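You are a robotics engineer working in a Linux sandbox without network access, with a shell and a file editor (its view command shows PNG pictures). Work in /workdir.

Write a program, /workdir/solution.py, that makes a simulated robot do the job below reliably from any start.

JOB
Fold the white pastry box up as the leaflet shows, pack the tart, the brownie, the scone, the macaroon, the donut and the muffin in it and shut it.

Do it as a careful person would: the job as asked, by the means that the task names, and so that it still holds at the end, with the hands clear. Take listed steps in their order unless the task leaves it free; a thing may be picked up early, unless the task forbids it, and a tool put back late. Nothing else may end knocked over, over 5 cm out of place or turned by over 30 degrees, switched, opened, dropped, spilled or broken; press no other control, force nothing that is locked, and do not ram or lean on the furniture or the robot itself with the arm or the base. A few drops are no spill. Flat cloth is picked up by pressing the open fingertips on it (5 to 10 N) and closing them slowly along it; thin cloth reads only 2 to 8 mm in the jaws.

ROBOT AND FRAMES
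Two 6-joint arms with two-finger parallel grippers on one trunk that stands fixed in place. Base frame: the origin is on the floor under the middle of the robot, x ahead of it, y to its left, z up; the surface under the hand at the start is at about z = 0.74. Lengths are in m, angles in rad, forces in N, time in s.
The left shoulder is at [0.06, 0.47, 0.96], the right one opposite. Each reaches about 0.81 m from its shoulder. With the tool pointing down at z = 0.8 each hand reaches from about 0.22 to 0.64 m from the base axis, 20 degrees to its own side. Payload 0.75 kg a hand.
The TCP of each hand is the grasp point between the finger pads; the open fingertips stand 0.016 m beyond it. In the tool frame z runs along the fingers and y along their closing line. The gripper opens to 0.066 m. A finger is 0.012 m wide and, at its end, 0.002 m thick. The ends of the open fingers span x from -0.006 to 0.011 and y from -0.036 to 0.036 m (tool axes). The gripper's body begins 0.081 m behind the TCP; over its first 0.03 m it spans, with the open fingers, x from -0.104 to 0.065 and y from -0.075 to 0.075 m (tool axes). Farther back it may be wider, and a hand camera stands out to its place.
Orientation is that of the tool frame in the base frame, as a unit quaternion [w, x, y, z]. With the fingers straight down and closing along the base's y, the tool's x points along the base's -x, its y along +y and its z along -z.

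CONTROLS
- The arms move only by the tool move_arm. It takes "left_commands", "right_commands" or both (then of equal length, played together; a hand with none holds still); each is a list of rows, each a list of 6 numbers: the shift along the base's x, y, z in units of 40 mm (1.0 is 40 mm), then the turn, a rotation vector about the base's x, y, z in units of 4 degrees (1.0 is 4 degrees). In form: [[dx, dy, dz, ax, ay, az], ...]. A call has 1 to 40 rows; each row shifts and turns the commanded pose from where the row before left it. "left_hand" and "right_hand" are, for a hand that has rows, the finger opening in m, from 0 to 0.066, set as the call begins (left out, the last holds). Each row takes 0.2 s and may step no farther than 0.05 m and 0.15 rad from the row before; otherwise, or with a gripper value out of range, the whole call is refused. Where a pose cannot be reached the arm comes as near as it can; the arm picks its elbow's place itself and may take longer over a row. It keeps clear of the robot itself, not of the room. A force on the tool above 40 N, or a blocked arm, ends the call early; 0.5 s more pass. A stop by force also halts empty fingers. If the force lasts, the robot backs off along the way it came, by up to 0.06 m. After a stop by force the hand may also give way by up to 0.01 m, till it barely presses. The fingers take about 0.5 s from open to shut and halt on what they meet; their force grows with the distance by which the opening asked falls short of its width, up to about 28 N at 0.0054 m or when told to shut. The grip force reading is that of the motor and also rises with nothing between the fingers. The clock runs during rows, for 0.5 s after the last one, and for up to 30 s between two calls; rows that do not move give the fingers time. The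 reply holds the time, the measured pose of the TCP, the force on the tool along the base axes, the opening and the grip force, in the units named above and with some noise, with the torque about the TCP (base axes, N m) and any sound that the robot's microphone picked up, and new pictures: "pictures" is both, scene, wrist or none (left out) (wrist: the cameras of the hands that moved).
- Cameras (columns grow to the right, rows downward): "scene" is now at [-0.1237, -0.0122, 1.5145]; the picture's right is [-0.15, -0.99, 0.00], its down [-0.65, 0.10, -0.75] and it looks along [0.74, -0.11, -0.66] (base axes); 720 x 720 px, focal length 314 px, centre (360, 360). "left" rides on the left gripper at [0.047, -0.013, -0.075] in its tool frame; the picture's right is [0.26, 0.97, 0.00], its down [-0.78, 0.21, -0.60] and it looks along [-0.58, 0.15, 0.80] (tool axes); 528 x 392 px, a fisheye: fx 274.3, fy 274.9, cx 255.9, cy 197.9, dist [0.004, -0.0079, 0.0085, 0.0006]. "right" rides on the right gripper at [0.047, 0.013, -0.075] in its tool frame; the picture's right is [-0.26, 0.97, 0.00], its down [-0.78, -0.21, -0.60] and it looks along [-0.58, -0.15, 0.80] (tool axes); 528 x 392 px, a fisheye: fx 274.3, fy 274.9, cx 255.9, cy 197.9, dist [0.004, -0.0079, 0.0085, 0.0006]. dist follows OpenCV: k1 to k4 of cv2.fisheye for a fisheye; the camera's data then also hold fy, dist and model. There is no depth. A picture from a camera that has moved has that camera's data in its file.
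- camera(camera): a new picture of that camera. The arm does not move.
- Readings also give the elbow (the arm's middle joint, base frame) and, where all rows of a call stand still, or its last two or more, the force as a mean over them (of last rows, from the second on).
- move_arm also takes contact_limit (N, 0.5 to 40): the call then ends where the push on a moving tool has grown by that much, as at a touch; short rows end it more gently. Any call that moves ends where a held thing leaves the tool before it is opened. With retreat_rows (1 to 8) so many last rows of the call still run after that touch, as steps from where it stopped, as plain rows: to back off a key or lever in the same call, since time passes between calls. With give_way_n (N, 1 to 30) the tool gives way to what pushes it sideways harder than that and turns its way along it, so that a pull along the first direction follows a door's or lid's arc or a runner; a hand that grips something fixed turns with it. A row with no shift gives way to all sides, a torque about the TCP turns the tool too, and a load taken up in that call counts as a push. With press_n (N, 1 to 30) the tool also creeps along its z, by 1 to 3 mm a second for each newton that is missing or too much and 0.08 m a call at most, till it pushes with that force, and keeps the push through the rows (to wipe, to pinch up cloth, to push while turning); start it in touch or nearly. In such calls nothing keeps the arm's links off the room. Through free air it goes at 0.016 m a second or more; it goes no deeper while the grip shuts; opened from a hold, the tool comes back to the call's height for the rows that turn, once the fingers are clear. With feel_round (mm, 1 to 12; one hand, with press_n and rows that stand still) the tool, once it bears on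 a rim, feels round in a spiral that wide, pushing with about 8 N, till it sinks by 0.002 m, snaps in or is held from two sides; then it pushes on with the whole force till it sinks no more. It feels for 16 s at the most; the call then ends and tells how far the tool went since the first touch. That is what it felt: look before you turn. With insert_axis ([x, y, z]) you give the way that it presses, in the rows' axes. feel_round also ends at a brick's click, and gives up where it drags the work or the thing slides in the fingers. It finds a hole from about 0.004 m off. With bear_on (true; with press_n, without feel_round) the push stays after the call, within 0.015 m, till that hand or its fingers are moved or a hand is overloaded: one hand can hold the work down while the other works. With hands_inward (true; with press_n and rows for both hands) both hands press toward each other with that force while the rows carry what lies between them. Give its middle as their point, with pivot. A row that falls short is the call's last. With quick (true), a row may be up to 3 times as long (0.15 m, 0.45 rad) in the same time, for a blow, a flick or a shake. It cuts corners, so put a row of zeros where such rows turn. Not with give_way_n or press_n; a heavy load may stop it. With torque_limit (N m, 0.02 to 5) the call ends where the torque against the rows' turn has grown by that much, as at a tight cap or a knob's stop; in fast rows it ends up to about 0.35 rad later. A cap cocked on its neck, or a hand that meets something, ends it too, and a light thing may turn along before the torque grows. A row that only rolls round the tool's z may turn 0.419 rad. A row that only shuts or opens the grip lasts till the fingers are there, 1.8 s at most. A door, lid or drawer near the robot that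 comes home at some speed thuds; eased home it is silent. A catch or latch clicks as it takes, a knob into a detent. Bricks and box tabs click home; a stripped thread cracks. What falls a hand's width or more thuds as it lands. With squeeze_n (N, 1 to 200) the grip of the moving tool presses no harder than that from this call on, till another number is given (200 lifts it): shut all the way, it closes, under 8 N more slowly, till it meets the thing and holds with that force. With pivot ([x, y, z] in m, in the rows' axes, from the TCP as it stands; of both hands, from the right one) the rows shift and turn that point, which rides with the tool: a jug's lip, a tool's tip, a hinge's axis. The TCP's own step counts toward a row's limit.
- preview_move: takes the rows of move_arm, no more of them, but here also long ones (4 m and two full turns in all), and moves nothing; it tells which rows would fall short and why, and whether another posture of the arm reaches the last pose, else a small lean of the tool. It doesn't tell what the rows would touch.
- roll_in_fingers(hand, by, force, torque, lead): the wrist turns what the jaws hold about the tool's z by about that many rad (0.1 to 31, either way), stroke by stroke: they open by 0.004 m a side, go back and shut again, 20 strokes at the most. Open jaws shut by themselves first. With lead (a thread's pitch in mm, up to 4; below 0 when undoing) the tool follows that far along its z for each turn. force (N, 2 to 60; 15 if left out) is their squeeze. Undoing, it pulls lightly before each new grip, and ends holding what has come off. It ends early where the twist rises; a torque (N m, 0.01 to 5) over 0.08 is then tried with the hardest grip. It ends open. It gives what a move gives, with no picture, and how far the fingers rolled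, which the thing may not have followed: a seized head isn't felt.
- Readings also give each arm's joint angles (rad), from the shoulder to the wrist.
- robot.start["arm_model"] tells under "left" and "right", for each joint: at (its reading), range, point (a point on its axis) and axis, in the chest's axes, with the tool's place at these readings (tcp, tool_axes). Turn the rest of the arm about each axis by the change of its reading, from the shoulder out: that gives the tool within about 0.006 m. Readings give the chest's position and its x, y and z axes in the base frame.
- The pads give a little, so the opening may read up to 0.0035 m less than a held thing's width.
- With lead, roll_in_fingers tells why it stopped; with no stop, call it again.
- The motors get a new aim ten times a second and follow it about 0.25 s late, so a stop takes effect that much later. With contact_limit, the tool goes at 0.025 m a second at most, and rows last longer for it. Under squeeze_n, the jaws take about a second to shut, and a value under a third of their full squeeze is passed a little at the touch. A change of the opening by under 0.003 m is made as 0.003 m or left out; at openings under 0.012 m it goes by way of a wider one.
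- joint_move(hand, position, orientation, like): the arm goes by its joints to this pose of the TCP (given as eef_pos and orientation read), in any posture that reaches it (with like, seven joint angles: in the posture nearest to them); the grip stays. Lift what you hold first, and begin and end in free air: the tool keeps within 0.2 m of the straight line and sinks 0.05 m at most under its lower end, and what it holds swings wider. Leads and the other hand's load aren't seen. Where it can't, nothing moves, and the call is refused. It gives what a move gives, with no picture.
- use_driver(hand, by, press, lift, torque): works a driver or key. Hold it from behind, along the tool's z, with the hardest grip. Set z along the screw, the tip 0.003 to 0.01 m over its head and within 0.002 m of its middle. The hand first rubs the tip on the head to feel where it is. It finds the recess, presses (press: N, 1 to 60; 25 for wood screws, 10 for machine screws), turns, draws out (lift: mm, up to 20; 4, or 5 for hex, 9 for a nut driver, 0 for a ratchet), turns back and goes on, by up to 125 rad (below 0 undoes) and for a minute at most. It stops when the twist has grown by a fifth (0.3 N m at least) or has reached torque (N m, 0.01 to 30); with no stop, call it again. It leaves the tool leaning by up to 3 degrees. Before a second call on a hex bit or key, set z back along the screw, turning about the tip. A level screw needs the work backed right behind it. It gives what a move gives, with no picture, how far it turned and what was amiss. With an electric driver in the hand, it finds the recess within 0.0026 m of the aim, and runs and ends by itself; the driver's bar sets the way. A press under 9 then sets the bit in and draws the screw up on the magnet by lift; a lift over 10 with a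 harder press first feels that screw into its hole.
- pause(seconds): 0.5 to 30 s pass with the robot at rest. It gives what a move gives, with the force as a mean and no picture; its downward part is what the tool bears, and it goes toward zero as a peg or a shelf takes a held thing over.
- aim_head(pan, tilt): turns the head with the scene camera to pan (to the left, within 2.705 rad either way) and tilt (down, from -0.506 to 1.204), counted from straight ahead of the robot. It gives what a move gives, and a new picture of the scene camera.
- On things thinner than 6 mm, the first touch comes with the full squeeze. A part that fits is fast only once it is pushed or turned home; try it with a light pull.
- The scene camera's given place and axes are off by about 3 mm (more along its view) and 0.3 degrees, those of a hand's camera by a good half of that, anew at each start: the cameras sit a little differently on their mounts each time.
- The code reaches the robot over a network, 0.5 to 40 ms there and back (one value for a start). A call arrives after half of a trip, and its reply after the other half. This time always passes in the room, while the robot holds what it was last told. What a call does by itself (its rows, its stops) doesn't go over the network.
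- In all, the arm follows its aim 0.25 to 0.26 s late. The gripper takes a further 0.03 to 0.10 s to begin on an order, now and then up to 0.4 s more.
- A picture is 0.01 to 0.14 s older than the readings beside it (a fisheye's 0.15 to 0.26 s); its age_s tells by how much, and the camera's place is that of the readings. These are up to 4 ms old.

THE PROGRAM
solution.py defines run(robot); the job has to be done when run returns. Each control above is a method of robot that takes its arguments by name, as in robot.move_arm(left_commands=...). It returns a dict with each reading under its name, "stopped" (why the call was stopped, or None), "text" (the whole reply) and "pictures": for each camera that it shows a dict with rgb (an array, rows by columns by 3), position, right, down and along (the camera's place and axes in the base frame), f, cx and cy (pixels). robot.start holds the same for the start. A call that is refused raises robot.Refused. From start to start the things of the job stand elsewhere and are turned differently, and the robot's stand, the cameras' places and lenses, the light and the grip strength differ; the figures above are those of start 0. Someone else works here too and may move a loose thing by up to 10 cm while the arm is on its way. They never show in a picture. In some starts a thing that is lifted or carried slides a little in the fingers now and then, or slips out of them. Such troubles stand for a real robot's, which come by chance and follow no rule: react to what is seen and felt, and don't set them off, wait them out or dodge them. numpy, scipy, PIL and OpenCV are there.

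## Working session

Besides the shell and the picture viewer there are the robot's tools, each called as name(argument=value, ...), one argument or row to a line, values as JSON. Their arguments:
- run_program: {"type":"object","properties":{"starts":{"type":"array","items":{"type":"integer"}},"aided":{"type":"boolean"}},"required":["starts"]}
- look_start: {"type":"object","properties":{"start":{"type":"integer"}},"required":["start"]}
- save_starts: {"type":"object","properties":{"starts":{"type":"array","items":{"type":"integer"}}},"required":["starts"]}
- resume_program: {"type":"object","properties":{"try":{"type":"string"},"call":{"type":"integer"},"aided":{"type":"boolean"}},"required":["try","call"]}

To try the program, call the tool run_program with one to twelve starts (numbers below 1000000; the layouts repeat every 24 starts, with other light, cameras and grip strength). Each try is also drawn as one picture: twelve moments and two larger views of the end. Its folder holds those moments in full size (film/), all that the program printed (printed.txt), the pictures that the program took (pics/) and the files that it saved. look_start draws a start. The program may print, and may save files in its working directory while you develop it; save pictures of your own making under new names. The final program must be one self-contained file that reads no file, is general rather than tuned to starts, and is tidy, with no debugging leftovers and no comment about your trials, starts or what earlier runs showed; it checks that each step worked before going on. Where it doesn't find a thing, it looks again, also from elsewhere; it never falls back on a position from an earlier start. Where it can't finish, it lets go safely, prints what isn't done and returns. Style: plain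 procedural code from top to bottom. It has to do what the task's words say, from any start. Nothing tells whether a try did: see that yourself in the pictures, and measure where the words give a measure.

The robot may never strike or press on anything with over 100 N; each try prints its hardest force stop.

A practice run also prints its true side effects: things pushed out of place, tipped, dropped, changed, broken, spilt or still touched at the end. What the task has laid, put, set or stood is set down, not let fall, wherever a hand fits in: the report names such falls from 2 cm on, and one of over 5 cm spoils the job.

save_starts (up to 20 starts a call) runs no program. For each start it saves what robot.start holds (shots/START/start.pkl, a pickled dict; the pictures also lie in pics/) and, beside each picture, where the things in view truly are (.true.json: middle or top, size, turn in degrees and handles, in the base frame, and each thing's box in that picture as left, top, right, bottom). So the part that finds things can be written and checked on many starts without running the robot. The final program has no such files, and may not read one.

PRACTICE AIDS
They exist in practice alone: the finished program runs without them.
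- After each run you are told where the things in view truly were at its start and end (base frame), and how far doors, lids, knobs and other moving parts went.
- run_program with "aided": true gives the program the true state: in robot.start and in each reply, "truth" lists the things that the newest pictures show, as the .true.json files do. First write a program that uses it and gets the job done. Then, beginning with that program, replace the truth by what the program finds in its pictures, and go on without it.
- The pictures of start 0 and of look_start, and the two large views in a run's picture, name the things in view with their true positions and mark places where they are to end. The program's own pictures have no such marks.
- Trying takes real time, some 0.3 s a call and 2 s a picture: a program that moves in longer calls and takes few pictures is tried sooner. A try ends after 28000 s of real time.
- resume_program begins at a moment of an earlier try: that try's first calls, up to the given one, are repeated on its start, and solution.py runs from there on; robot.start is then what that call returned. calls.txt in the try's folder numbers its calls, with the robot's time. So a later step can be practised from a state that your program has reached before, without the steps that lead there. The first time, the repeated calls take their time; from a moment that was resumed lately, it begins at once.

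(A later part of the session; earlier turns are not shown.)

```bash
cd /workdir; cat dev/p5_plan.py dev/p4_move.py
```

```text
# ---------------------------------------------------------------- reach and clearance

REST = {'left': (0.27, 0.43, 1.03), 'right': (0.27, -0.43, 1.03)}


def posture(hand, tcp, tool):
    """For many poses at once: the wrist's reach, the waist's and the shoulder's angle, and the forearm's axes as rows."""
    w = tcp - WRIST_TO_TCP * tool[..., 2] - SHOULDER[hand]
    reach, waist = np.linalg.norm(w, axis=-1), np.arctan2(w[..., 1], w[..., 0])
    slope, crook = np.arctan2(np.hypot(w[..., 0], w[..., 1]), w[..., 2]), np.arccos(np.minimum(reach / 0.605, 1))
    c, s, up, out = np.cos(waist), np.sin(waist), np.cos(slope + crook), np.sin(slope + crook)
    axes = np.stack([up * c, up * s, -out, -s, c, 0 * s, out * c, out * s, up], -1)
    return reach, waist, slope - crook - ELBOW_BEND, axes.reshape(*reach.shape, 3, 3)


def strain(hand, tcp, tool):
    """How near poses are to the arm's limits: 0 is easy, over 1 is not to be used."""
    reach, waist, shoulder, forearm = posture(hand, tcp, tool)
    m = forearm @ tool
    roll, bend = np.arctan2(m[..., 1, 2], m[..., 0, 2]), np.arccos(np.clip(m[..., 2, 2], -1, 1))
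    spin = np.arctan2(m[..., 2, 1], -m[..., 2, 0])
    terms = [(reach - 0.52) / 0.072, (0.24 - reach) / 0.08, (0.6 - bend) / 0.35, (bend - 1.75) / 0.3,
             (np.abs(roll) - 1.9) / 0.8, (np.abs(spin) - 2.2) / 0.65, (np.abs(waist) - 1.7) / 0.5, (shoulder - 0.93) / 0.2]
    return np.maximum(np.max(terms, 0), 0)


def arm_balls(hand, tcp, tool, opening):
    """Centres and radii of balls that cover the fingers (the first eight, from the tips up), the hand and the forearm."""
    balls = [(x, s * (opening / 2 + y), z, r) for x, y, z, r in
             ((0.003, 0.003, 0.006, 0.007), (0.001, 0.007, -0.009, 0.012), (-0.001, 0.011, -0.03, 0.017),
              (-0.003, 0.016, -0.058, 0.027)) for s in (1, -1)]
    balls += [(0.0, y, -0.097, 0.025) for y in (-0.058, -0.029, 0.0, 0.029, 0.058)]
    balls += [(-0.05, 0.0, -0.115, 0.028), (-0.08, 0.0, -0.108, 0.031), (0.04, 0.0, -0.097, 0.026)]
    balls = np.array(balls + [(0.0, 0.0, z, 0.042) for z in (-0.135, -0.17, -WRIST_TO_TCP)])
    centres = tcp[..., None, :] + balls[:, :3] @ np.swapaxes(tool, -1, -2)
    forearm = centres[..., -1:, :] - np.linspace(0.06, FOREARM, 5)[:, None] * posture(hand, tcp, tool)[3][..., 2:, :]
    return np.concatenate([centres, forearm], -2), np.r_[balls[:, 3], np.full(5, 0.045)]


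def stacked(poses):
    return np.array([pose[0] for pose in poses]), np.array([pose[1] for pose in poses])


def standing_arm(hand):
    return arm_balls(hand, *state['arm'][hand]['goal'], state['arm'][hand]['opening'])


def gaps_to_each(balls, things):
    """The clearance of sets of balls from each of some other balls."""
    squares = (balls[0] ** 2).sum(-1)[..., None] + (things[0] ** 2).sum(-1)[..., None, :] - 2 * balls[0] @ np.swapaxes(things[0], -1, -2)
    return (np.sqrt(np.maximum(squares, 0)) - balls[1][:, None] - things[1]).min(-2)


def gap_between(balls, things):
    return gaps_to_each(balls, things).min(-1, initial=1.0)


def gap_to_room(balls):
    """Clearance of a hand's body from the table, and of the whole arm from the platform and the leaflet."""
    centres, radii = balls
    table = (centres[..., 6:, 2] - radii[6:] - TABLE).min(-1)
    platform = np.linalg.norm(np.maximum(centres[..., [0, 2]] - [PLATFORM_FRONT, PLATFORM_TOP], 0), axis=-1)
    return np.minimum(table, (np.minimum(platform - 0.012, gap_to_leaflet(centres) - 0.006) - radii).min(-1))


def frames_with(degrees):
    """The panels' frames, with some creases at other angles than they have now."""
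    angles = state['x'][CREASES].copy()
    for name, angle in degrees.items():
        angles[HINGES.index(name)] = np.radians(angle)
    return panel_frames(state['x'][BOX], angles)


def family(name):
    """A panel and all that hang on it."""
    return [name] + [n for child in PANELS if PANELS[child][0] == name for n in family(child)]


def card_points(part='floor', degrees=()):
    """Points on the edges of a panel and of all that hang on it, and on the face of the lid."""
    frames, edges = frames_with(dict(degrees)), np.flatnonzero(np.isin(MARKS['panel'], family(part)))[::3]
    face = np.array([(x, y, 0.0) for x in (-0.06, -0.02, 0.02, 0.06) for y in (0.2, 0.24, 0.28, 0.32)])
    return np.vstack([place_marks(frames, edges), face @ frames['lid'][0].T + frames['lid'][1]])


def standing_card():
    points = card_points()
    points = points[points[:, 2] > TABLE + 0.02]
    return points, np.zeros(len(points))


def pastry_balls(places):
    centres = np.reshape(places, (-1, 3)) * [1, 1, 0] + (TABLE + 0.006) * UP
    return centres, np.full(len(centres), PASTRY_RADIUS)


def places_of(pastries):
    return [pastry['at'] for pastry in pastries]


def loose_pastries():
    return pastry_balls(places_of(state['loose']))


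def packed_pastries():
    return pastry_balls([box_point(*slot) for slot in state['packed']])


def joined(*sets):
    return np.vstack([balls[0] for balls in sets]), np.concatenate([balls[1] for balls in sets])


# ---------------------------------------------------------------- needs
# A need lists the ways in which a hand could do a step: for each option a few telling poses,
# kept in the box frame so that they can be judged for other places of the box too.

TOO_HARD = 6


def need(hand, options, poses_of, dislike, opening=OPEN, keep_off=None):
    options = list(options)
    tcp, tool = stacked([stacked(poses_of(*option)) for option in options])
    centres, radii = arm_balls(hand, tcp, tool, opening)
    keep_off = keep_off or pastry_balls([])
    return {'hand': hand, 'options': options, 'tcp': in_box(tcp), 'tool': about_z(-state['x'][BOX[2]]) @ tool, 'opening': opening,
            'dislike': np.array([dislike(*option) for option in options]), 'keep off': (in_box(keep_off[0]), keep_off[1]),
            'crowding': (0.016 - gap_between((centres[..., :-5, :], radii[:-5]), keep_off).min(1)) / 0.016}


def need_poses(wanted, box):
    spin = about_z(box[2])
    return wanted['tcp'] @ spin.T + [box[0], box[1], TABLE], spin @ wanted['tool']


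def option_balls(wanted, box, number):
    centres, radii = arm_balls(wanted['hand'], *(part[number] for part in need_poses(wanted, box)), wanted['opening'])
    return centres.reshape(-1, 3), np.tile(radii, len(centres))


def troubles(wanted, box, avoid=None):
    """For each option how near it comes to the limits (over 1 is too near), and which pastries are in its way."""
    tcp, tool = need_poses(wanted, box)
    balls = arm_balls(wanted['hand'], tcp, tool, wanted['opening'])
    tips = balls[0][..., :2, :]
    overhang = np.where(tips[..., 2] < TABLE + 0.013, (0.022 - within_table(tips)) / 0.012, 0).max(-1)
    forearm = (balls[0][..., -5:, :] - [box[0], box[1], TABLE]) @ about_z(box[2]), balls[1][-5:]
    terms = [strain(wanted['hand'], tcp, tool), (0.025 - gap_to_room(balls)) / 0.02, overhang,
             (0.025 - gap_between(forearm, wanted['keep off'])) / 0.025]
    if avoid is not None:
        terms.append((0.05 - gap_between(balls, avoid)) / 0.035)
    trouble = np.maximum(np.max(terms, (0, 2)), wanted['crowding'])
    if 'lid' in wanted:
        lid = wanted['lid'] @ about_z(box[2]).T + [box[0], box[1], TABLE]
        trouble = np.maximum(trouble, (0.025 - gap_to_room((lid, np.zeros(lid.shape[1])))) / 0.02)
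    return trouble, gaps_to_each(balls, loose_pastries()).min(1) < 0.006


def cost_of(trouble, limit):
    return np.minimum(trouble, 2.0) ** 2 + TOO_HARD * (trouble > limit)


def weigh(wanted, box, avoid=None, limit=1.0):
    """The best option's number, cost and trouble, and the pastries in its way. Where the other hand holds the box
    meanwhile, an option also bears what it costs that hand to keep clear of it."""
    trouble, blocked = troubles(wanted, box, avoid)
    cost = cost_of(trouble, limit) + wanted['dislike']
    if 'holder' in wanted:
        alone = troubles(wanted['holder'], box)[0]
        holding = np.maximum(np.vstack([wanted['nearness'], alone]), alone)
        extra = cost_of(holding, limit) + wanted['holder']['dislike']
        cost += extra[:-1].min(1) - extra[-1].min()
        trouble = np.maximum(trouble, holding[:-1].min(1))
    best = (cost + blocked.sum(1)).argmin()
    return best, cost[best], trouble[best], blocked[best]


def choose(wanted):
    """The best option as the box lies now, or None if none will do."""
    best, _, trouble, blocked = weigh(wanted, state['x'][BOX])
    return wanted['options'][best] if trouble <= 1 and not blocked.any() else None


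def best_option(wanted, boxes):
    """The cost and the option that does best at all these poses of the box."""
    trouble, blocked = (np.max(part, 0) for part in zip(*[troubles(wanted, box) for box in boxes]))
    cost = cost_of(trouble, 1.1) + wanted['dislike'] + TOO_HARD * blocked.any(1)
    return cost.min(), wanted['options'][cost.argmin()]


# ---------------------------------------------------------------- ways through free air

def raised(pose, height):
    """The pose lifted till the lowest part of the hand is at least `height` over the table."""
    centres, radii = arm_balls('left', *pose, OPEN)
    lowest = min((centres[:19, 2] - radii[:19]).min(), (pose[0] + pose[1] @ TIP)[2])
    return pose[0] + UP * max(0.0, TABLE + height - lowest), pose[1]


def route(hand, pose, height, retreat):
    """Poses that lead up, across by the joints over all that stands in the way, and to just over the given pose.
    On the way across, the waist swings outward by `retreat`."""
    start = raised(state['arm'][hand]['goal'], height)
    first, last = inverse(hand, *start, state['arm'][hand]['q']), inverse(hand, *raised(pose, height))
    count = int((np.abs(last - first).max() + 2 * retreat) / 0.1) + 1
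    outward = np.array([retreat if hand == 'left' else -retreat, 0, 0, 0, 0, 0])
    steps = [first + (last - first) * t + outward * min(1, 4 * t, 4 - 4 * t) for t in np.linspace(0, 1, count + 1)]
    tcp, tool = stacked([raised(forward(hand, q), height) for q in steps])
    lifts = np.arange(0, 0.25, 0.015)
    balls = arm_balls(hand, tcp[:, None] + lifts[:, None] * UP, np.repeat(tool[:, None], len(lifts), 1), OPEN)
    gaps = np.minimum(gap_to_room(balls), gap_between(balls, standing_card()))
    lift = np.pad(lifts[np.minimum(gaps, 0.018).argmax(1)], 1)
    return list(zip(tcp + np.max([lift[:-2], lift[1:-1], lift[2:]], 0)[:, None] * UP, tool))


def rest_pose(hand):
    return np.array(REST[hand]), tool_axes(0.0)


def is_idle(hand):
    return not is_pressing(hand) and not state['arm'][hand]['holds']


def travel(hand, pose, height=0.07, **options):
    """Take a hand through free air to a pose, by a way that keeps clear of the other arm."""
    if not state['arm'][hand]['exact']:
        move({hand: [raised(state['arm'][hand]['goal'], height)]})
        fix_aim(hand)
    avoid, best = standing_arm(other(hand)), (-np.inf, None)
    for retreat, extra in ((0, 0), (0.2, 0), (0, 0.08), (0.4, 0), (0.4, 0.08), (0.7, 0.08)):
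        poses = route(hand, pose, height + extra, retreat)
        gaps = gap_between(arm_balls(hand, *stacked(poses), OPEN), avoid)
        best = max(best, (gaps.min(), poses), key=lambda b: b[0])
        if gaps.min() >= min(0.04, gaps[0], gaps[-1]):
            break
    move({hand: best[1] + [pose]}, step=0.04, degrees=8.0, **options)


def rest(hand):
    if is_pressing(hand):
        lift_off(hand)
    if np.linalg.norm(state['arm'][hand]['goal'][0] - REST[hand]) > 0.02:
        travel(hand, rest_pose(hand))


def make_way(hand, pose):
    """Send the other hand to its rest if it has nothing to do and stands near this pose."""
    if is_idle(other(hand)) and gap_between(arm_balls(hand, *pose, OPEN), standing_arm(other(hand))) < 0.15:
        rest(other(hand))


def lift_off(hand, height=0.03):
    tcp, tool = state['arm'][hand]['goal']
    move({hand: [(tcp + 0.004 * UP, tool)]}, step=0.002, touching=(hand,))
    move({hand: [(tcp + height * UP, tool)]})


def draw_back(hand, distance, **options):
    tcp, tool = state['arm'][hand]['goal']
    move({hand: [(tcp - distance * tool[:, 2], tool)]}, step=0.012, **options)


# ---------------------------------------------------------------- moving the arms
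# The joints sag and stick. Each command is therefore led by the sag, and by the friction band
# in the direction of travel; both are trimmed from what free moves really did.

SAG = np.array([0.0, 0.0038, 0.0017, 0.0, 0.02, 0.0])
BAND_FIXED = np.array([0.0025, 0.004, 0.007, 0.0025, 0.0025, 0.0025])
BAND_PER_LOAD = np.array([0.0, 0.002, 0.0, 0.0, 0.0, 0.0])
STIFFNESS = np.array([150.0, 265.0, 230.0, 50.0, 130.0, 20.0])
TIP = np.array([0.004, 0.0, 0.016])
OPEN = 0.066


def start_arms(robot):
    state['robot'], state['reply'], state['arm'], state['clicks'] = robot, robot.start, {}, 0
    for hand in HANDS:
        state['arm'][hand] = {'q': read_joints(robot.start, hand), 'opening': OPEN, 'holds': None, 'trim': np.zeros((6, 2)),
                              'doubt': np.tile(np.diag([0.004 ** 2, 0.002 ** 2]), (6, 1, 1))}
        state['arm'][hand]['doubt'][1, 1, 1] = 0.004 ** 2
        forget_aim(hand)


def forget_aim(hand):
    """After a stop the robot holds each arm where it is; the command is then known only roughly."""
    arm = state['arm'][hand]
    arm['aim'] = forward(hand, arm['q'] - 0.85 * SAG * gravity_torque(hand, arm['q']))
    arm['goal'], arm['push'], arm['exact'] = pose_now(hand), np.zeros(6), False
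    arm['trim'][:, 0] = 0
    arm['doubt'][:, 0, 0] += 0.006 ** 2


def fix_aim(hand):
    """Give a hand in free air its present command anew, so that this is known exactly."""
    arm = state['arm'][hand]
    x, y, z, w = Rotation.from_matrix(arm['aim'][1]).as_quat()
    take_reply(state['robot'].joint_move(hand=hand, position=arm['aim'][0].tolist(), orientation=[w, x, y, z],
                                         like=list(state['reply'][hand + '_joint angles'])))
    arm['goal'], arm['exact'] = pose_now(hand), True
    arm['trim'][:, 0] = 0
    arm['doubt'][:, 0, :] = arm['doubt'][:, :, 0] = 0
    arm['doubt'][:, 0, 0] = 0.004 ** 2


def pose_now(hand):
    return true_pose(hand, state['arm'][hand]['q'])


def tip_now(hand, point=TIP):
    tcp, tool = pose_now(hand)
    return tcp + tool @ point


def tool_axes(heading, toward=None, lean=0.0):
    """Fingers down with the camera facing `heading` (rad), then tipped by `lean` degrees toward a direction."""
    tool = about_z(heading) @ np.diag([-1.0, 1.0, -1.0])
    return tool if not lean else turn(np.cross(toward, UP), lean) @ tool


def tip_pose(place, tool, point=TIP):
    """The pose that puts a point of the tool at a place."""
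    return np.asarray(place) - tool @ point, tool


def fill_in(start, poses, step, degrees):
    rows = []
    for tcp, tool in poses:
        swing = rotvec(tool @ start[1].T)
        tip0, tip1 = start[0] + start[1] @ TIP, tcp + tool @ TIP
        n = max(1, int(np.ceil(max(np.linalg.norm(tip1 - tip0) / step, np.degrees(np.linalg.norm(swing)) / degrees) - 1e-6)))
        for k in range(1, n + 1):
            rows.append(tip_pose(tip0 + (tip1 - tip0) * k / n, from_rotvec(swing * k / n) @ start[1]))
        start = (tcp, tool)
    return rows


def pressing(force, point=TIP, way=-UP):
    """A push of so many newtons along a direction, given at a point of the tool."""
    return np.r_[force * np.asarray(way, float), point]


def push_torque(hand, q, push):
    lever = forward(hand, q)[1] @ push[3:]
    return jacobian(hand, q).T @ np.r_[push[:3], np.cross(lever, push[:3])]


def sag_and_band(hand, q, torque=0.0):
    load, trim = gravity_torque(hand, q), state['arm'][hand]['trim']
    band = BAND_FIXED + BAND_PER_LOAD * np.abs(load - torque) + trim[:, 1]
    return trim[:, 0] - SAG * load + torque / STIFFNESS, np.maximum(band, 0.001)


def plan_rows(hand, poses, push):
    """Rows that make the arm pass through the poses while its push changes to `push`;
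    and for each row its joints, travel sides and aim."""
    arm = state['arm'][hand]
    q, aim = arm['q'], arm['aim']
    lead, band = sag_and_band(hand, q, push_torque(hand, q, arm['push']))
    side = np.clip((inverse(hand, *aim, q) - q - lead) / band, -1, 1)
    plan = []
    for k, (tcp, tool) in enumerate(poses):
        wanted = joints_for(hand, tcp, tool, q)
        side = np.clip(side + (wanted - q) / (0.004 if push[:3].any() else 0.0015), -1, 1)
        q = wanted
        share = min(1.0, (k + 1) / min(3, len(poses)))
        lead, band = sag_and_band(hand, q, share * push_torque(hand, q, push) + (1 - share) * push_torque(hand, q, arm['push']))
        target = forward(hand, q + lead + side * band)
        shift, swing = target[0] - aim[0], rotvec(target[1] @ aim[1].T)
        scale = min(1.0, 0.048 / max(np.linalg.norm(shift), 1e-9), 0.145 / max(np.linalg.norm(swing), 1e-9))
        row = np.round(np.r_[shift / 0.04, np.degrees(swing) / 4] * scale, 3)
        aim = (aim[0] + row[:3] * 0.04, from_rotvec(np.radians(row[3:] * 4)) @ aim[1])
        plan.append((row.tolist(), q, side, aim))
    return plan


def learn_friction(hand, wanted, side):
    arm = state['arm'][hand]
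    for j in np.flatnonzero(np.abs(side) > 0.9):
        h = np.array([1.0, side[j]])
        gain = arm['doubt'][j] @ h / (h @ arm['doubt'][j] @ h + 0.004 ** 2)
        arm['trim'][j] += gain * np.clip(wanted[j] - arm['q'][j], -0.03, 0.03)
        arm['doubt'][j] -= np.outer(gain, h @ arm['doubt'][j])


def take_reply(reply):
    state['reply'] = reply
    state['clicks'] += reply['text'].count('click')
    for hand in HANDS:
        if hand + '_eef_pos' in reply:
            state['arm'][hand]['q'] = read_joints(reply, hand)
    return reply


def move(paths, grip=None, push=None, step=0.022, degrees=5.0, touching=(), wait=0, look=False, **options):
    """Take the hands in `paths` through their poses. `push` holds what hands press with, `touching`
    names others that may bear on something."""
    push = {hand: (push or {}).get(hand, np.zeros(6)) for hand in paths}
    poses = {hand: fill_in(state['arm'][hand]['goal'], path, step, degrees) for hand, path in paths.items()}
    count = max(len(p) for p in poses.values()) + wait + (1 if look else 0)
    poses = {hand: p + p[-1:] * (count - len(p)) for hand, p in poses.items()}
    plans = {hand: plan_rows(hand, p, push[hand]) for hand, p in poses.items()}
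    for hand, opening in (grip or {}).items():
        options[hand + '_hand'] = state['arm'][hand]['opening'] = opening
    for first in range(0, count, 40):
        last = min(first + 40, count)
        rows = {hand + '_commands': [entry[0] for entry in plan[first:last]] for hand, plan in plans.items()}
        reply = take_reply(state['robot'].move_arm(pictures='wrist' if look and last == count else 'none', **rows, **options))
        for hand, plan in plans.items():
            arm = state['arm'][hand]
            arm['aim'], arm['goal'], arm['push'] = plan[last - 1][3], poses[hand][last - 1], push[hand]
            arm['doubt'][:, 0, 0] += 0.0007 ** 2 + 0.003 ** 2 * min(1.0, np.abs(plan[last - 1][1] - plan[first][1])[:3].sum())
        state['moved'] = reply
        if reply['stopped']:
            take_stop(paths)
            rest = {hand: p[min(range(first, last), key=lambda k: distance_to(hand, p[k])):] for hand, p in poses.items()}
            return move(rest, None, push, step, degrees, touching, 0, look, **options)
        if 'out of reach' in reply['text']:
            touching = HANDS
            for hand in paths:
                state['arm'][hand]['exact'] = False
                if distance_to(hand, state['arm'][hand]['goal']) > 0.025:
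                    forget_aim(hand)
                    raise Mishap('a pose was out of reach')
    for hand, plan in plans.items():
        if hand not in touching and not push[hand][:3].any():
            learn_friction(hand, *plan[-1][1:3])


def distance_to(hand, pose):
    tcp, tool = pose_now(hand)
    return np.linalg.norm(tcp - pose[0]) + 0.05 * np.linalg.norm(tool - pose[1])


def take_stop(moved):
    """Card that leaves the jaws stops the robot and does no harm: a hand that held the box down presses again.
    Any other stop is a mishap."""
    before = {hand: dict(state['arm'][hand]) for hand in HANDS}
    for hand in HANDS:
        forget_aim(hand)
    if 'left the tool' not in state['reply']['stopped'] or any(before[hand]['holds'] == 'pastry' for hand in HANDS):
        raise Mishap(state['reply']['stopped'])
    for hand in HANDS:
        if hand not in moved and before[hand]['push'][:3].any():
            bear_down(hand, before[hand]['goal'], before[hand]['push'])


def bear_down(hand, pose, push):
    """Press and stay; the push is eased where its reading comes near the robot's limit."""
    for share in (0.7, 1.0):
        move({hand: [pose]}, push={hand: np.r_[share * push[:3], push[3:]]}, step=0.003, wait=1)
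        if np.linalg.norm(state['reply'][hand + '_ft_force']) + 0.3 * np.linalg.norm(push[:3]) > 34:
            break


def shift_aim(hand, shifts, **options):
    """Plain rows: the command shifts by these vectors, with nothing added for sag or friction."""
    rows = [np.round(np.r_[np.asarray(shift) / 0.04, 0, 0, 0], 3).tolist() for shift in shifts]
    arm = state['arm'][hand]
    reply = take_reply(state['robot'].move_arm(**{hand + '_commands': rows}, **options))
    arm['aim'], arm['goal'] = (arm['aim'][0] + np.sum(rows, 0)[:3] * 0.04, arm['aim'][1]), pose_now(hand)
    arm['opening'] = options.get(hand + '_hand', arm['opening'])
    if reply['stopped']:
        take_stop([hand])


def set_jaws(hand, opening, squeeze=200, rows=3):
    shift_aim(hand, np.zeros((rows, 3)), squeeze_n=squeeze, **{hand + '_hand': opening})


def jaws(hand):
    return state['reply'][hand + '_grip_width'], state['reply'][hand + '_finger_force']


def is_pressing(hand):
    return bool(state['arm'][hand]['push'][:3].any())


def snapshot(camera):
    reply = dict(state['reply'], **state['robot'].camera(camera=camera))
    return make_view(take_reply(reply), camera)


def hand_view(hand):
    """The picture that came with the last move."""
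    return make_view(state['moved'], hand)


def box_point(x, y, z=0.0):
    """A place given in the box frame, z from the table."""
    box = state['x'][BOX]
    return about_z(box[2]) @ [x, y, z] + [box[0], box[1], TABLE]


def box_way(x, y, z=0.0):
    return about_z(state['x'][BOX[2]]) @ np.array([x, y, z], float)


def in_box(place):
    box = state['x'][BOX]
    return (np.asarray(place) - [box[0], box[1], TABLE]) @ about_z(box[2])


def box_heading(degrees):
    return state['x'][BOX[2]] + np.radians(degrees)
```

```bash
cd /workdir; cat dev/p8_lid.py; cat dev/dbg.py; ./lg.sh 100_start15 440 520
```

```text
# ---------------------------------------------------------------- the lid's wings and flap
# The right hand holds the box by its front wall and tips it up, so that the left one can get round the lid.

WINGS = ('wing-', 'wing+')
PITCH, DROOP = 25, -7
FLATTEN = ((0.051, 5, 0.06), (0.053, 11, 0.054), (0.055, 17, 0.049), (0.057, 22, 0.044), (0.058, 25, 0.038), (0.058, 23, 0.031),
           (0.058, 19, 0.025), (0.057, 15, 0.021))


def grasp_pose(frame, point, way, flip):
    """The jaws hold a panel by its faces; `point` is the TCP and `way` the fingers' direction on the flat blank."""
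    rotation, shift = frame
    along, across = rotation @ unit([*way, 0]), flip * rotation[:, 2]
    return rotation @ np.array(point) + shift, np.column_stack([np.cross(across, along), across, along])


def tipped(pose, pitch, swing):
    """Where a pose goes when the box is tipped up about its front crease and swung about the middle of that."""
    return turned_pose(pose, box_point(0, -END_Y), turn(UP, swing) @ turn(box_way(1, 0), pitch))


def front_grasp(offset, flip, lean, height=0.036):
    way = np.sin(np.radians(lean)), np.cos(np.radians(lean))
    return grasp_pose(frames_with({'floor': 0, 'front': 90})['front'], (offset, -END_Y - height, 0.0023), way, flip)


def grasp_need():
    return need('right', product((0.0, -0.03, -0.06, 0.03), (1, -1), range(-40, 41, 10)),
                lambda *option: [tipped(front_grasp(*option), *stance) for stance in ((0, 0), (PITCH, 0), (40, -10))],
                lambda offset, flip, lean: (offset / 0.15) ** 2 + (lean / 60) ** 2, 0.01)


def tip_box(pitch, swing=0):
    """The right hand tips the box up about its front crease, and swings it while it is up."""
    (pose, box), (pitch_now, swing_now), poses = state['grasp'], state['stance'], []
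    if (pitch, swing) == state['stance']:
        return
    high, state['x'][BOX], state['stance'] = max(pitch, pitch_now), box, (pitch, swing)
    for start, end in (((pitch_now, swing_now), (high, swing_now)), ((high, swing_now), (high, swing)), ((high, swing), (pitch, swing))):
        poses += [tipped(pose, *stance) for stance in np.linspace(start, end, int(np.abs(np.subtract(end, start)).max() / 3) + 2)[1:]]
    state['x'][BOX] = np.r_[tipped((box_point(0, 0), np.eye(3)), 0, swing)[0][:2], box[2] + np.radians(swing)]
    set_creases({'floor': pitch, 'back': DROOP if pitch else 0}, 0.05 if pitch else 0.002)
    move({'right': poses}, touching=('right',), wait=1)


def take_box(need_of, *arguments):
    """Hold the box by its front wall; returns the best option for what the left hand wants to do then."""
    if state['arm']['right']['holds']:
        tip_box(state['stance'][0])
    if not state['arm']['right']['holds'] or choose(need_of(*arguments)) is None:
        let_go()
        option = settle(grasp_need(), need_of(*arguments), lifts_lid=True)
        rest('left')
        approach('right', front_grasp(*option, 0.085), 0.03)
        grasp_card('right', front_grasp(*option), 'the front wall', 0.003, 0.009)
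        state['arm']['right']['holds'], state['stance'] = 'box', (0, 0)
        state['grasp'] = (front_grasp(*option), state['x'][BOX].copy())
    check_jaws('right', 'the front wall', 0.003, 0.009)
    wanted = need_of(*arguments)
    return wanted['options'][weigh(wanted, state['x'][BOX])[0]]


def rim_grasp(name, flip, angle, back=0.0, creases=()):
    """The jaws hold a wing by its far end, or the flap by its middle, with the fingers pointing along the lid."""
    side = PANELS[name][2][0]
    point = (side * (LID_X + 0.031), back + (0.342 if side else 0.402), 0.0)
    return grasp_pose(frames_with({**dict(creases), name: angle})[name], point, (0, -1), flip)


def rim_need(name):
    creases = {'floor': 0, 'back': DROOP}

    def poses_of(pitch, swing, flip):
        steps = ((0, 0.05), (0, 0), (45, 0), (90, 0), (130, 0), (72, 0.07))
        return [tipped(rim_grasp(name, flip, *step, creases), pitch, swing) for step in steps]

    wanted = need('left', product((PITCH, 32, 40), (0, -10, -20, -30, 10), (1, -1)), poses_of,
                  lambda pitch, swing, flip: ((pitch - PITCH) / 30) ** 2 + (swing / 35) ** 2, 0.01)
    lid = card_points('lid', creases)[::3]
    wanted['lid'] = in_box([[tipped((point, np.eye(3)), *option[:2])[0] for point in lid] for option in wanted['options']])
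    return wanted


def fold_rim(name):
    """Take a wing or the flap by its faces and turn it up, well past the square."""
    (*stance, flip), most = take_box(rim_need, name), 135 if name == 'flap' else 125
    if tuple(stance) != state['stance']:
        rest('left')
    tip_box(*stance)
    look_over()
    start = np.clip(crease_angle(name), 0, 75)
    approach('left', rim_grasp(name, flip, start, 0.05), 0.05, height=0.2)
    grasp_card('left', rim_grasp(name, flip, start), 'the rim of the lid')
    move({'left': [rim_grasp(name, flip, angle) for angle in np.arange(most, start, -6)[::-1]]}, degrees=8.2, touching=('left',), wait=1)
    held = jaws('left')[0] > 0.0004
    move({'left': [rim_grasp(name, flip, angle) for angle in np.linspace(most, 72, 10)[1:]]}, degrees=8.2, touching=('left',))
    set_jaws('left', 0.025)
    move({'left': [rim_grasp(name, flip, 72, 0.07)]}, look=not held)
    set_creases({name: spring_back(most) + 2})
    folded = held or judge('left', [{name: angle} for angle in (65, 40, 20, 0)]) == 0
    if stance[1]:
        rest('left')
    if not folded:
        raise Mishap('the rim of the lid slipped out of the jaws')


def flatten_need(name):
    return need('left', product((0.0, 0.02, -0.02), (1, -1), (0, 10, -10, 20, -20)),
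                lambda *option: [inner_pose(crease_spot(name, *option), depth, 0.0, tilt, opening) for depth, tilt, opening in FLATTEN[::2]],
                lambda offset, finger, lean: (offset / 0.1) ** 2 + (lean / 30) ** 2, 0.04)


def flatten_wing(name):
    """Pin the lid with one fingertip and hold a wing flat on it with the other, so that it stays in past the square."""
    option = take_box(flatten_need, name)
    tip_box(0)
    approach('left', inner_pose(crease_spot(name, *option), 0.028, 0.06, 3, OPEN), OPEN)
    spot = crease_spot(name, *option)
    move({'left': [inner_pose(spot, 0.028, 0.015, 3, OPEN), inner_pose(spot, 0.05, 0.008, 3, OPEN)]}, step=0.01)
    pin('left', spot, 0.05, 0.0, 3, OPEN, 20, wait=1)
    for depth, tilt, opening in FLATTEN:
        pin('left', spot, depth, 0.0, tilt, opening, 20, grip={'left': opening}, wait=1)
    pin('left', spot, depth, 0.0, tilt, opening, 20, wait=35)
    flat = tip_heights('left', spot)[1] < 0.011
    for depth, tilt, opening in FLATTEN[-3::-3]:
        pin('left', spot, depth - 0.006, 0.0, tilt, opening, 6, grip={'left': opening}, wait=1)
    move({'left': [inner_pose(spot, 0.044, 0.07, 0, OPEN)]}, grip={'left': OPEN}, look=True)
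    if judge('left', [{name: angle} for angle in (97, 65)]) != 0 or not flat:
        raise Mishap('the wing does not stay in')


# ---------------------------------------------------------------- raising and shutting the lid
# The lid's ways are lists of angles of the back wall and of the lid.

RAISE_WAY = [(back, 0) for back in range(25, 91, 5)] + [(90, lid) for lid in range(5, 31, 5)]
SHUT_WAY = RAISE_WAY[:14] + [(90, lid) for lid in range(8, 74, 5)]
TUCK_PATH = ((0.027, 0.13, -25, 0.046), (0.027, 0.108, -25, 0.046), (0.051, 0.099, -25, 0.046), (0.051, 0.079, -25, 0.046),
             (0.051, 0.079, -12, 0.056), (0.051, 0.078, 0, OPEN), (0.051, 0.052, 0, OPEN))


def push_pose(heading, y, back, lid):
    """The shut fingertips bear on the outside of the lid, at this y of the flat blank."""
    rotation, shift = frames_with({'floor': 0, 'back': back, 'lid': lid})['lid']
    tool = tool_axes(box_heading(heading), about_z(box_heading(heading))[:, 0], np.interp(back + lid, (45, 110, 180), (65, 50, 25)))
    return tip_pose(rotation @ [0, y, -0.002] + shift, tool)


def push_need(y, way):
    return need('left', product(range(-105, -29, 15), [y]), lambda *option: [push_pose(*option, *step) for step in way[::3]],
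                lambda heading, _: ((heading + 90) / 70) ** 2, 0.0)


def behind_lid(option, distance):
    tcp, tool = push_pose(*option, *RAISE_WAY[0])
    return tcp + box_way(0, distance), tool


def raise_back():
    """The right hand tips the box till the left one gets under the lid, which then stands the back wall up."""
    option, flat = take_box(push_need, 0.31, RAISE_WAY), crease_angle('back') < 25
    tip_box(0)
    travel('left', behind_lid(option, 0.11), 0.09, grip={'left': 0.0})
    tip_box(PITCH + 1 if flat else 0)
    move({'left': [behind_lid(option, 0.0)]})
    tip_box(0)
    move({'left': [push_pose(*option, *step) for step in RAISE_WAY]}, touching=('left',), wait=45)
    move({'left': [push_pose(*option, *step) for step in RAISE_WAY[::-1]] + [behind_lid(option, 0.11)]}, touching=('left',), step=0.012, look=True)
    if judge('left', [{'back': back, 'lid': lid} for back, lid in ((32, 10), (0, 0))]) != 0:
        raise Mishap('the back wall does not rise')


def backstop_pose(end, heading, lean, gap):
    """The open fingertips stand outside the front wall (end -1) or the back wall (end 1)."""
    heading = box_heading(heading - 90 * end)
    return tip_pose(box_point(0, end * (END_Y + 0.004 + gap), 0.034 + 0.005 * end), tool_axes(heading, about_z(heading)[:, 0], lean))


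def backstop_need(end):
    return need('left' if end > 0 else 'right', product((0, 10, -10), (50, 45, 55) if end < 0 else (40, 30, 50)),
                lambda *option: [backstop_pose(end, *option, gap) for gap in (0.0, 0.03)],
                lambda heading, lean: (heading / 20) ** 2 + ((lean - 45 + 5 * end) / 40) ** 2, 0.04)


def tuck_poses(spot):
    return [inner_pose(spot, *step) for step in TUCK_PATH]


def shut_needs():
    return [push_need(0.27, SHUT_WAY), backstop_need(-1), front_need(tuck_poses, 0.046), backstop_need(1)]


def shut_lid():
    """The left hand lowers the lid; the right one takes it over, bends the flap in and presses it home.
    Each time the other hand keeps the box from sliding. The flap's spring then holds the lid shut."""
    needs = shut_needs()
    settle(*needs, lifts_lid=True)
    push, front, tuck, back = (insist(wanted) for wanted in needs)
    approach('right', raised(backstop_pose(-1, *front, 0.03), 0.07), 0.04)
    move({'right': [backstop_pose(-1, *front, gap) for gap in (0.02, 0.0)]}, step=0.01)
    travel('left', behind_lid(push, 0.11), 0.09, grip={'left': 0.0})
    move({'left': [push_pose(*push, *step) for step in SHUT_WAY]}, touching=('left',), step=0.012, wait=20)
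    set_creases({'back': 90, 'lid': SHUT_WAY[-1][1]}, 0.03)
    state['arm']['left']['holds'] = 'lid'
    move({'right': [backstop_pose(-1, *front, 0.05)]})
    approach('right', inner_pose(crease_spot('front', *tuck), -0.02, 0.15, -25, 0.046), 0.046, height=0.1)
    spot = crease_spot('front', *tuck)
    poses = tuck_poses(spot)
    move({'right': poses[:2]}, step=0.01, touching=('right',))
    lift_off('left', 0.04)
    state['arm']['left']['holds'] = None
    move({'left': [raised(backstop_pose(1, *back, 0.025), 0.11), backstop_pose(1, *back, 0.025)]}, grip={'left': 0.04})
    move({'left': [backstop_pose(1, *back, 0.0)]}, step=0.006, touching=('left',))
    for pose, step in zip(poses[2:-1], TUCK_PATH[2:]):
        move({'right': [pose]}, grip={'right': step[3]}, step=0.004, degrees=3, touching=('right',), wait=1)
    move({'right': poses[-1:]}, push={'right': pressing(6, inner_tip(spot, OPEN))}, step=0.003, wait=60)
    move({'right': [inner_pose(spot, 0.051, 0.075, 0, OPEN)]}, step=0.002, touching=('right',))
    move({'left': [backstop_pose(1, *back, 0.04), raised(backstop_pose(1, *back, 0.04), 0.1)]}, step=0.012)
    move({'right': [inner_pose(spot, -0.03, 0.15, -25, OPEN)]}, wait=15, look=True)
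    judge('right', [{'back': back, 'lid': lid, 'flap': flap} for back, lid, flap in ((88, 90, 90), (87, 80, 90), (80, 65, 72), (48, 42, 70))])
    if crease_angle('back') + crease_angle('lid') < 174:
        raise Mishap('the lid springs open')


def lid_needs():
    needs = [rim_need(name) for name in WINGS + ('flap',)] + [flatten_need(name) for name in WINGS]
    return needs + [grasp_need(), push_need(0.31, RAISE_WAY)]




import pickle, time, base64, traceback
np.set_printoptions(linewidth=200, precision=1, suppress=True)
LOG = []
TRUE_NAMES={'left side':'side-','right side':'side+','left front ear':'front ear-','right front ear':'front ear+','left back ear':'back ear-','right back ear':'back ear+','front wall':'front','wall top':'top','inner wall':'inner','back wall':'back','lid':'lid','left lid wing':'wing-','right lid wing':'wing+','lid flap':'flap'}
SHORT={'side-':'s-','side+':'s+','front ear-':'fe-','front ear+':'fe+','back ear-':'be-','back ear+':'be+','front':'F','top':'T','inner':'I','back':'B','lid':'L','wing-':'w-','wing+':'w+','flap':'fl','floor':'P'}
MIDS={'floor':(0,0),'front':(0,-0.1305),'top':(0,-0.159),'inner':(0,-0.187),'back':(0,0.1305),'lid':(0,0.2575),'flap':(0,0.3805)}
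for _s,_t in ((1,'+'),(-1,'-')): MIDS.update({'side'+_t:(_s*0.127,0),'front ear'+_t:(_s*0.127,-0.1315),'back ear'+_t:(_s*0.127,0.131),'wing'+_t:(_s*0.119,0.2575)})
PASTRY_NAMES=('tart','brownie','scone','macaroon','donut','muffin')
def true_angles(r):
    out={}
    for t in r.get('truth',[]):
        n=TRUE_NAMES.get(t['name'].replace('white pastry box','').strip())
        if n and 'now' in t: out[n]=t['now']
    return out
def parts(r):
    return ' '.join('%s%.0f'%(SHORT[n]+'=',a) for n,a in true_angles(r).items() if abs(a)>1.5)
def truth_pose(r):
    seen={}; A=state['x'][CREASES].copy(); b=None
    for t in r.get('truth',[]):
        k=t['name'].replace('white pastry box','').strip(); n='floor' if k=='' else TRUE_NAMES.get(k)
        if n: seen[n]=t['centre']
        if n=='floor': b=np.r_[t['centre'][:2],np.radians(t['yaw'])]
        if n and n!='floor': A[HINGES.index(n)]=np.radians(t['now'])
    if b is None: return None,A
    def res(p):
        fr=panel_frames(p,A)
        return np.r_[np.concatenate([(fr[n][0]@[*MIDS[n],0]+fr[n][1]-c)[:2] for n,c in seen.items()]),(p[2]-b[2])*0.1]
    return least_squares(res,b,loss='soft_l1',f_scale=0.001).x,A
def status():
    r=state['reply']; b,A=truth_pose(r); x=state['x'][BOX]
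    s='box(%.0f,%.0f,%.1f)'%(x[0]*1000,x[1]*1000,np.degrees(x[2]))
    if b is not None: s+=' err(%.1f,%.1f,%.1f)'%((x[0]-b[0])*1000,(x[1]-b[1])*1000,np.degrees(x[2]-b[2]))
    off=['%s:%.0f/%.0f'%(SHORT[n],crease_angle(n),a) for n,a in true_angles(r).items() if abs(crease_angle(n)-a)>6]
    return s+(' OFF '+' '.join(off) if off else '')
def true_pastries(r):
    return {t['name']:t for t in r.get('truth',[]) if t['name'] in PASTRY_NAMES}
class Spy:
    def __init__(s,robot): s.r=robot; s.start=robot.start; s.Refused=robot.Refused
    def __getattr__(s,name):
        f=getattr(s.r,name)
        def g(**k):
            state['calls']+=1
            r=f(**k)
            if r.get('pictures'):
                LOG.append((state['calls'],state.get('tag',''),dict(r,pictures={c:{a:b for a,b in p.items() if a!='rgb'} for c,p in r['pictures'].items()}),state['x'].copy(),state['cov'].copy()))
            extra=[l for l in r['text'].split('\n') if l and not l.startswith(('left_','right_','chest','head','time','left joints','right joints','stops so far','taken'))]
            if extra: print('  !!',state['calls'],[e[:130] for e in extra])
            return r
        return g
def say(tag,hand,point=TIP):
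    a=state['arm'][hand]; p,R=pose_now(hand); g=a['goal']; r=state['reply']
    print(state['calls'],tag,hand[0],'tip',in_box(p+R@point)*1000,'err',(p+R@point-g[0]-g[1]@point)@about_z(state['x'][BOX[2]])*1000,np.degrees(rotvec(R@g[1].T)),'F',np.array(r[hand+'_ft_force']).round(),'w%.1f/%.0f'%(r[hand+'_grip_width']*1000,r[hand+'_finger_force']),parts(r) if r.get('pictures') else '')
def peek(tag=''):
    snapshot('scene'); print(state['calls'],'peek',tag,parts(state['reply']),status())
def save_state(key=None):
    s={k:v for k,v in state.items() if k not in('robot','reply','moved')}; s['key']=key
    pickle.dump(s,open('state_%d.pkl'%state['calls'],'wb'))
def traced(name,show):
    f=globals()[name]
    def g(*a,**k):
        r=f(*a,**k); text=show(r,*a,**k)
        if text: print('   ',state['calls'],name,text)
        return r
    globals()[name]=g
def share_of(view):
    return '%d/%d'%(view['met'].sum(),view['wanted'].sum())
traced('look_over',lambda v,*a:share_of(v)+' '+status())
traced('look_close',lambda r,h:h+' '+status()+' s%.1f/%.1f'%(crease_angle('side+'),crease_angle('side-')))
traced('judge',lambda r,h,c:'%d %s %s %s'%(r,[int(s) for s in state['scores']],status(),parts(state['reply'])))
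traced('hold',lambda r,h,*a:'%s %s'%(h,(np.array(state['touch'])-TABLE)*1000))
traced('settle',lambda r,*a,**k:str(np.array(r,float)))
traced('move_box',lambda r,t:'%s'%(t*[1000,1000,57.3]))
traced('carry_box',lambda r,h,o,c:'%s %s %s %s'%(h,o,c*[1000,1000,57.3],status()))
traced('easier_side',lambda r:r)
traced('pinch_up',lambda r,s,t,q:'sq%.1f touch %.1f/%.1f felt %.0f true %s'%(q,*(t*1000),r,' '.join('%.1f'%true_angles(state['reply']).get(n,-9) for n in SIDES)))
def nearest_true(p):
    T=state.get('true pastries',{}); T.update(true_pastries(state['reply'])); state['true pastries']=T
    if not T: return '(%.0f,%.0f)%.2f'%(p['at'][0]*1000,p['at'][1]*1000,p['score'])
    n=min(T,key=lambda n:np.linalg.norm(np.array(T[n]['centre'][:2])-p['at'][:2])); e=(p['at'][:2]-T[n]['centre'][:2])*1000
    return '%s(%.0f,%.0f)e(%.0f,%.0f)%.2f%s'%(n[:3],p['at'][0]*1000,p['at'][1]*1000,e[0],e[1],p['score'],'' if np.isnan(p['turn']) else 'sq')
traced('find_pastries',lambda r:' '.join(nearest_true(p) for p in state['loose']))
traced('see_pastries',lambda r,*a,**k:' '.join(nearest_true(p) for p in r) or 'none')
traced('check_jaws',lambda r,h,*a:'%s %.1f/%.0f'%(h,jaws(h)[0]*1000,jaws(h)[1]))
_attempt=attempt
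STOP_AT=None
class Done(Exception): pass
def attempt(what,step,*arguments):
    key=(what,arguments)
    if state.get('key'):
        if state['key']!=key: return state.get('first')
        state['key']=None
    if STOP_AT and what.startswith(STOP_AT): save_state(key); print('STOP',state['calls'],what); raise Done()
    state['tag']=what; save_state(key); t=time.process_time()
    print('== %d t=%.0f %s %s'%(state['calls'],state['reply']['time_s'],what,arguments))
    r=_attempt(what,step,*arguments)
    if r: state['first']=r
    peek('cpu %.0f'%(time.process_time()-t))
    return r
_run=run
_start_arms=start_arms
def start_arms(robot):
    _start_arms(robot); state['calls']=0
def guarded(f):
    try: f()
    except Done: pass
    except Exception: print('CRASH',' | '.join(l.strip() for l in traceback.format_exc().split('\n')[-9:] if l.strip(' ~^')))
    pickle.dump((LOG,state['mount']),open('log.pkl','wb'))
    print('END',state['calls'],state['reply']['time_s']); print(' '*3500)
def load_state(robot):
    state.update(pickle.loads(base64.b64decode(BLOB))); state['robot']=Spy(robot); state['reply']=robot.start
def resumed(robot):
    load_state(robot)
    try: do_job(); print('The box is folded, packed and shut.')
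    except GiveUp as step: print('Not done',step)
    let_go()
    for hand in HANDS: rest(hand)
def run(robot):
    guarded(lambda: resumed(robot) if robot.start['time_s']>0.01 else _run(Spy(robot)))
440 carry_box right ('front', -0.03, -1, -10) [ 40.8 -76.3  -3.5] box(367,37,8.3) err(-0.8,1.1,-0.5)
440 move_box [367.5  40.    8. ]
441 peek cpu 2 T=88 I=92 F=90 fe-=90 fe+=90 s-=90 s+=90 be-=98 box(367,37,8.3) err(-0.8,1.1,-0.5)
== 441 t=786 folding up the wings and the flap ('wing-',)
457 peek cpu 1 I=93 F=90 T=87 s+=90 s-=90 be+=98 w-=54 box(382,39,1.1) err(-3.5,1.1,1.8) OFF w-:64/54
== 457 t=818 folding up the wings and the flap ('wing+',)
471 peek cpu 1 I=93 F=90 T=88 s+=90 fl=-11 s-=90 be+=98 be-=98 box(351,29,19.8) err(-1.3,0.9,0.4) OFF fl:0/-11
== 471 t=853 folding up the wings and the flap ('flap',)
482 peek cpu 1 I=93 F=90 T=87 fl=69 s+=90 s-=90 L=-4 w-=53 box(369,35,10.0) err(0.5,2.3,1.1) OFF w-:64/53
== 482 t=874 pressing in the wings ('wing-',)
!! 486 ["left hand out of reach, approached as far as the arm can: row 2 (row 2: the arm would meet the robot's body; short by 0.008 m and "]
pressing in the wings: a pose was out of reach
!! 500 ["left hand out of reach, approached as far as the arm can: row 2 (row 2: the arm would meet the robot's body; short by 0.009 m and "]
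pressing in the wings: a pose was out of reach
!! 515 ["left hand out of reach, approached as far as the arm can: row 2 (row 2: the arm would meet the robot's body; short by 0.009 m and "]
pressing in the wings: a pose was out of reach
```

```bash
cd /workdir; sed -n 480,492p runs/100_start15*/calls.txt | cut -c1-260; grep -n "PLATFORM\|^SHOULDER\|^FOREARM\|WRIST_TO" dev/p1_core.py dev/p3_room.py | head; cat ld.py | head -60; ls runs/100_start15*/ | head -40
```

```text
480 872.3 s move_arm
481 873.6 s move_arm
482 873.7 s camera
483 876.7 s move_arm
484 880.4 s move_arm
485 880.5 s camera
486 881.7 s move_arm
487 882.5 s move_arm
488 884.6 s move_arm
489 886.2 s move_arm
490 886.2 s camera
491 887.2 s move_arm
492 888.0 s joint_move
dev/p1_core.py:65:SHOULDER = {'left': np.array([0.06, 0.47, 0.96]), 'right': np.array([0.06, -0.47, 0.96])}
dev/p1_core.py:67:UPPER_ARM, ELBOW_BEND, FOREARM, WRIST_TO_TCP = 0.30594, 0.1974, 0.3, 0.1998
dev/p1_core.py:83:    return wrist + WRIST_TO_TCP * tool[:, 2], tool, points, axes
dev/p1_core.py:97:    w = tcp - WRIST_TO_TCP * tool[:, 2] - SHOULDER[hand]
dev/p3_room.py:3:PLATFORM_FRONT, PLATFORM_TOP = 0.172, 0.835
dev/p3_room.py:81:    return np.min([places[..., 0] - PLATFORM_FRONT] + [places[..., :2] @ normal - offset for normal, offset in state['edges']], 0)
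import pickle,numpy as np,cv2,json,sys,glob
for f in sorted(glob.glob('/workdir/dev/p[0-9]_*.py')): exec(open(f).read())
np.set_printoptions(linewidth=200, precision=1, suppress=True)
def log(run):
    L,m=pickle.load(open(f'/workdir/runs/{run}/log.pkl','rb'))[:2]; state['mount']=m; return L
def sheet(ims,cols,name='m'):
    ims=[np.clip(i,0,255).astype(np.uint8) for i in ims]; ims=[np.dstack([i]*3) if i.ndim==2 else i for i in ims]
    ims+= [np.zeros_like(ims[0])]*(-len(ims)%cols)
    cv2.imwrite(f'/workdir/pics/{name}.png',np.vstack([np.hstack(ims[i:i+cols]) for i in range(0,len(ims),cols)])[...,::-1])
def plot(extra=(),size=440):
    k=size/0.95
    px=lambda p:(int((0.62-p[1])*k*0.85),int((0.85-p[0])*k*0.85+20))
    X,Y=np.meshgrid(np.arange(int(size*0.72)),np.arange(size),indexing='ij')
    P=np.dstack([0.85-(X-20)/k/0.85,0.62-Y/k/0.85,0*X+TABLE+0.001])
    im=np.where((within_table(P)>0)[...,None],[200,170,120],[60,60,60]).astype(np.uint8)
    im[gap_to_leaflet(P)<0.002]=(120,160,230)
    for pts,c in extra:
        for p in pts: cv2.circle(im,px(p),1,c,-1)
    for p in card_points(): cv2.circle(im,px(p),1,(255,255,255),-1)
    for p in state['loose']: cv2.circle(im,px(p['at']),int(0.025*k*0.85),(200,40,40),-1)
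    for h in HANDS:
        for r in (0.56,0.68): cv2.circle(im,px(SHOULDER[h]),int(r*k*0.85),(0,120,0),1)
    return im

def load(run):
    d=glob.glob(f'/workdir/runs/{run}*')[0] if '/' not in run else run
    L,m=pickle.load(open(d+'/log.pkl','rb'))[:2]; state['mount']=m
    files={c:sorted(glob.glob(d+f'/pics/*_{c}.png'),key=lambda f:int(f.split('/')[-1].split('_')[0])) for c in ('scene','left','right')}
    for c in files:
        mine=[e for e in L if c in e[2]['pictures']]
        for e,f in zip(mine[::-1],files[c][::-1]): e[2]['pictures'][c]['file']=f
    last={}
    out=[]
    for call,tag,r,x,cov in L:
        last.update({k:v for k,v in r.items() if k not in('pictures','truth')})
        for c in r['pictures']: out.append({'call':call,'tag':tag,'camera':c,'reply':dict(last,pictures=r['pictures'],truth=r.get('truth',[])),'x':x,'cov':cov})
    return out
def view_of(e):
    r=e['reply']; p=dict(r['pictures'][e['camera']]); p['rgb']=cv2.imread(p['file'])[...,::-1]
    state['x'],state['cov'],state['reply']=e['x'].copy(),e['cov'].copy(),r
    return make_view(dict(r,pictures={e['camera']:p}),e['camera'])
_src=open('/workdir/dev/dbg.py').read()
exec(_src[_src.index('TRUE_NAMES='):_src.index('class Spy')])
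def load_st(run,call):
    d=glob.glob(f'/workdir/runs/{run}*')[0]
    c=max(int(f.split('_')[-1][:-4]) for f in glob.glob(d+'/state_*.pkl') if int(f.split('_')[-1][:-4])<=call)
    state.update(pickle.load(open(d+f'/state_{c}.pkl','rb'))); state.setdefault('springy',{})
calls.txt
film
film.png
log.pkl
pics
printed.txt
solution.py
state_0.pkl
state_148.pkl
state_175.pkl
state_20.pkl
state_227.pkl
state_23.pkl
state_236.pkl
state_267.pkl
state_297.pkl
state_306.pkl
state_320.pkl
state_35.pkl
state_355.pkl
state_370.pkl
state_387.pkl
state_422.pkl
state_441.pkl
state_457.pkl
state_471.pkl
state_482.pkl
```

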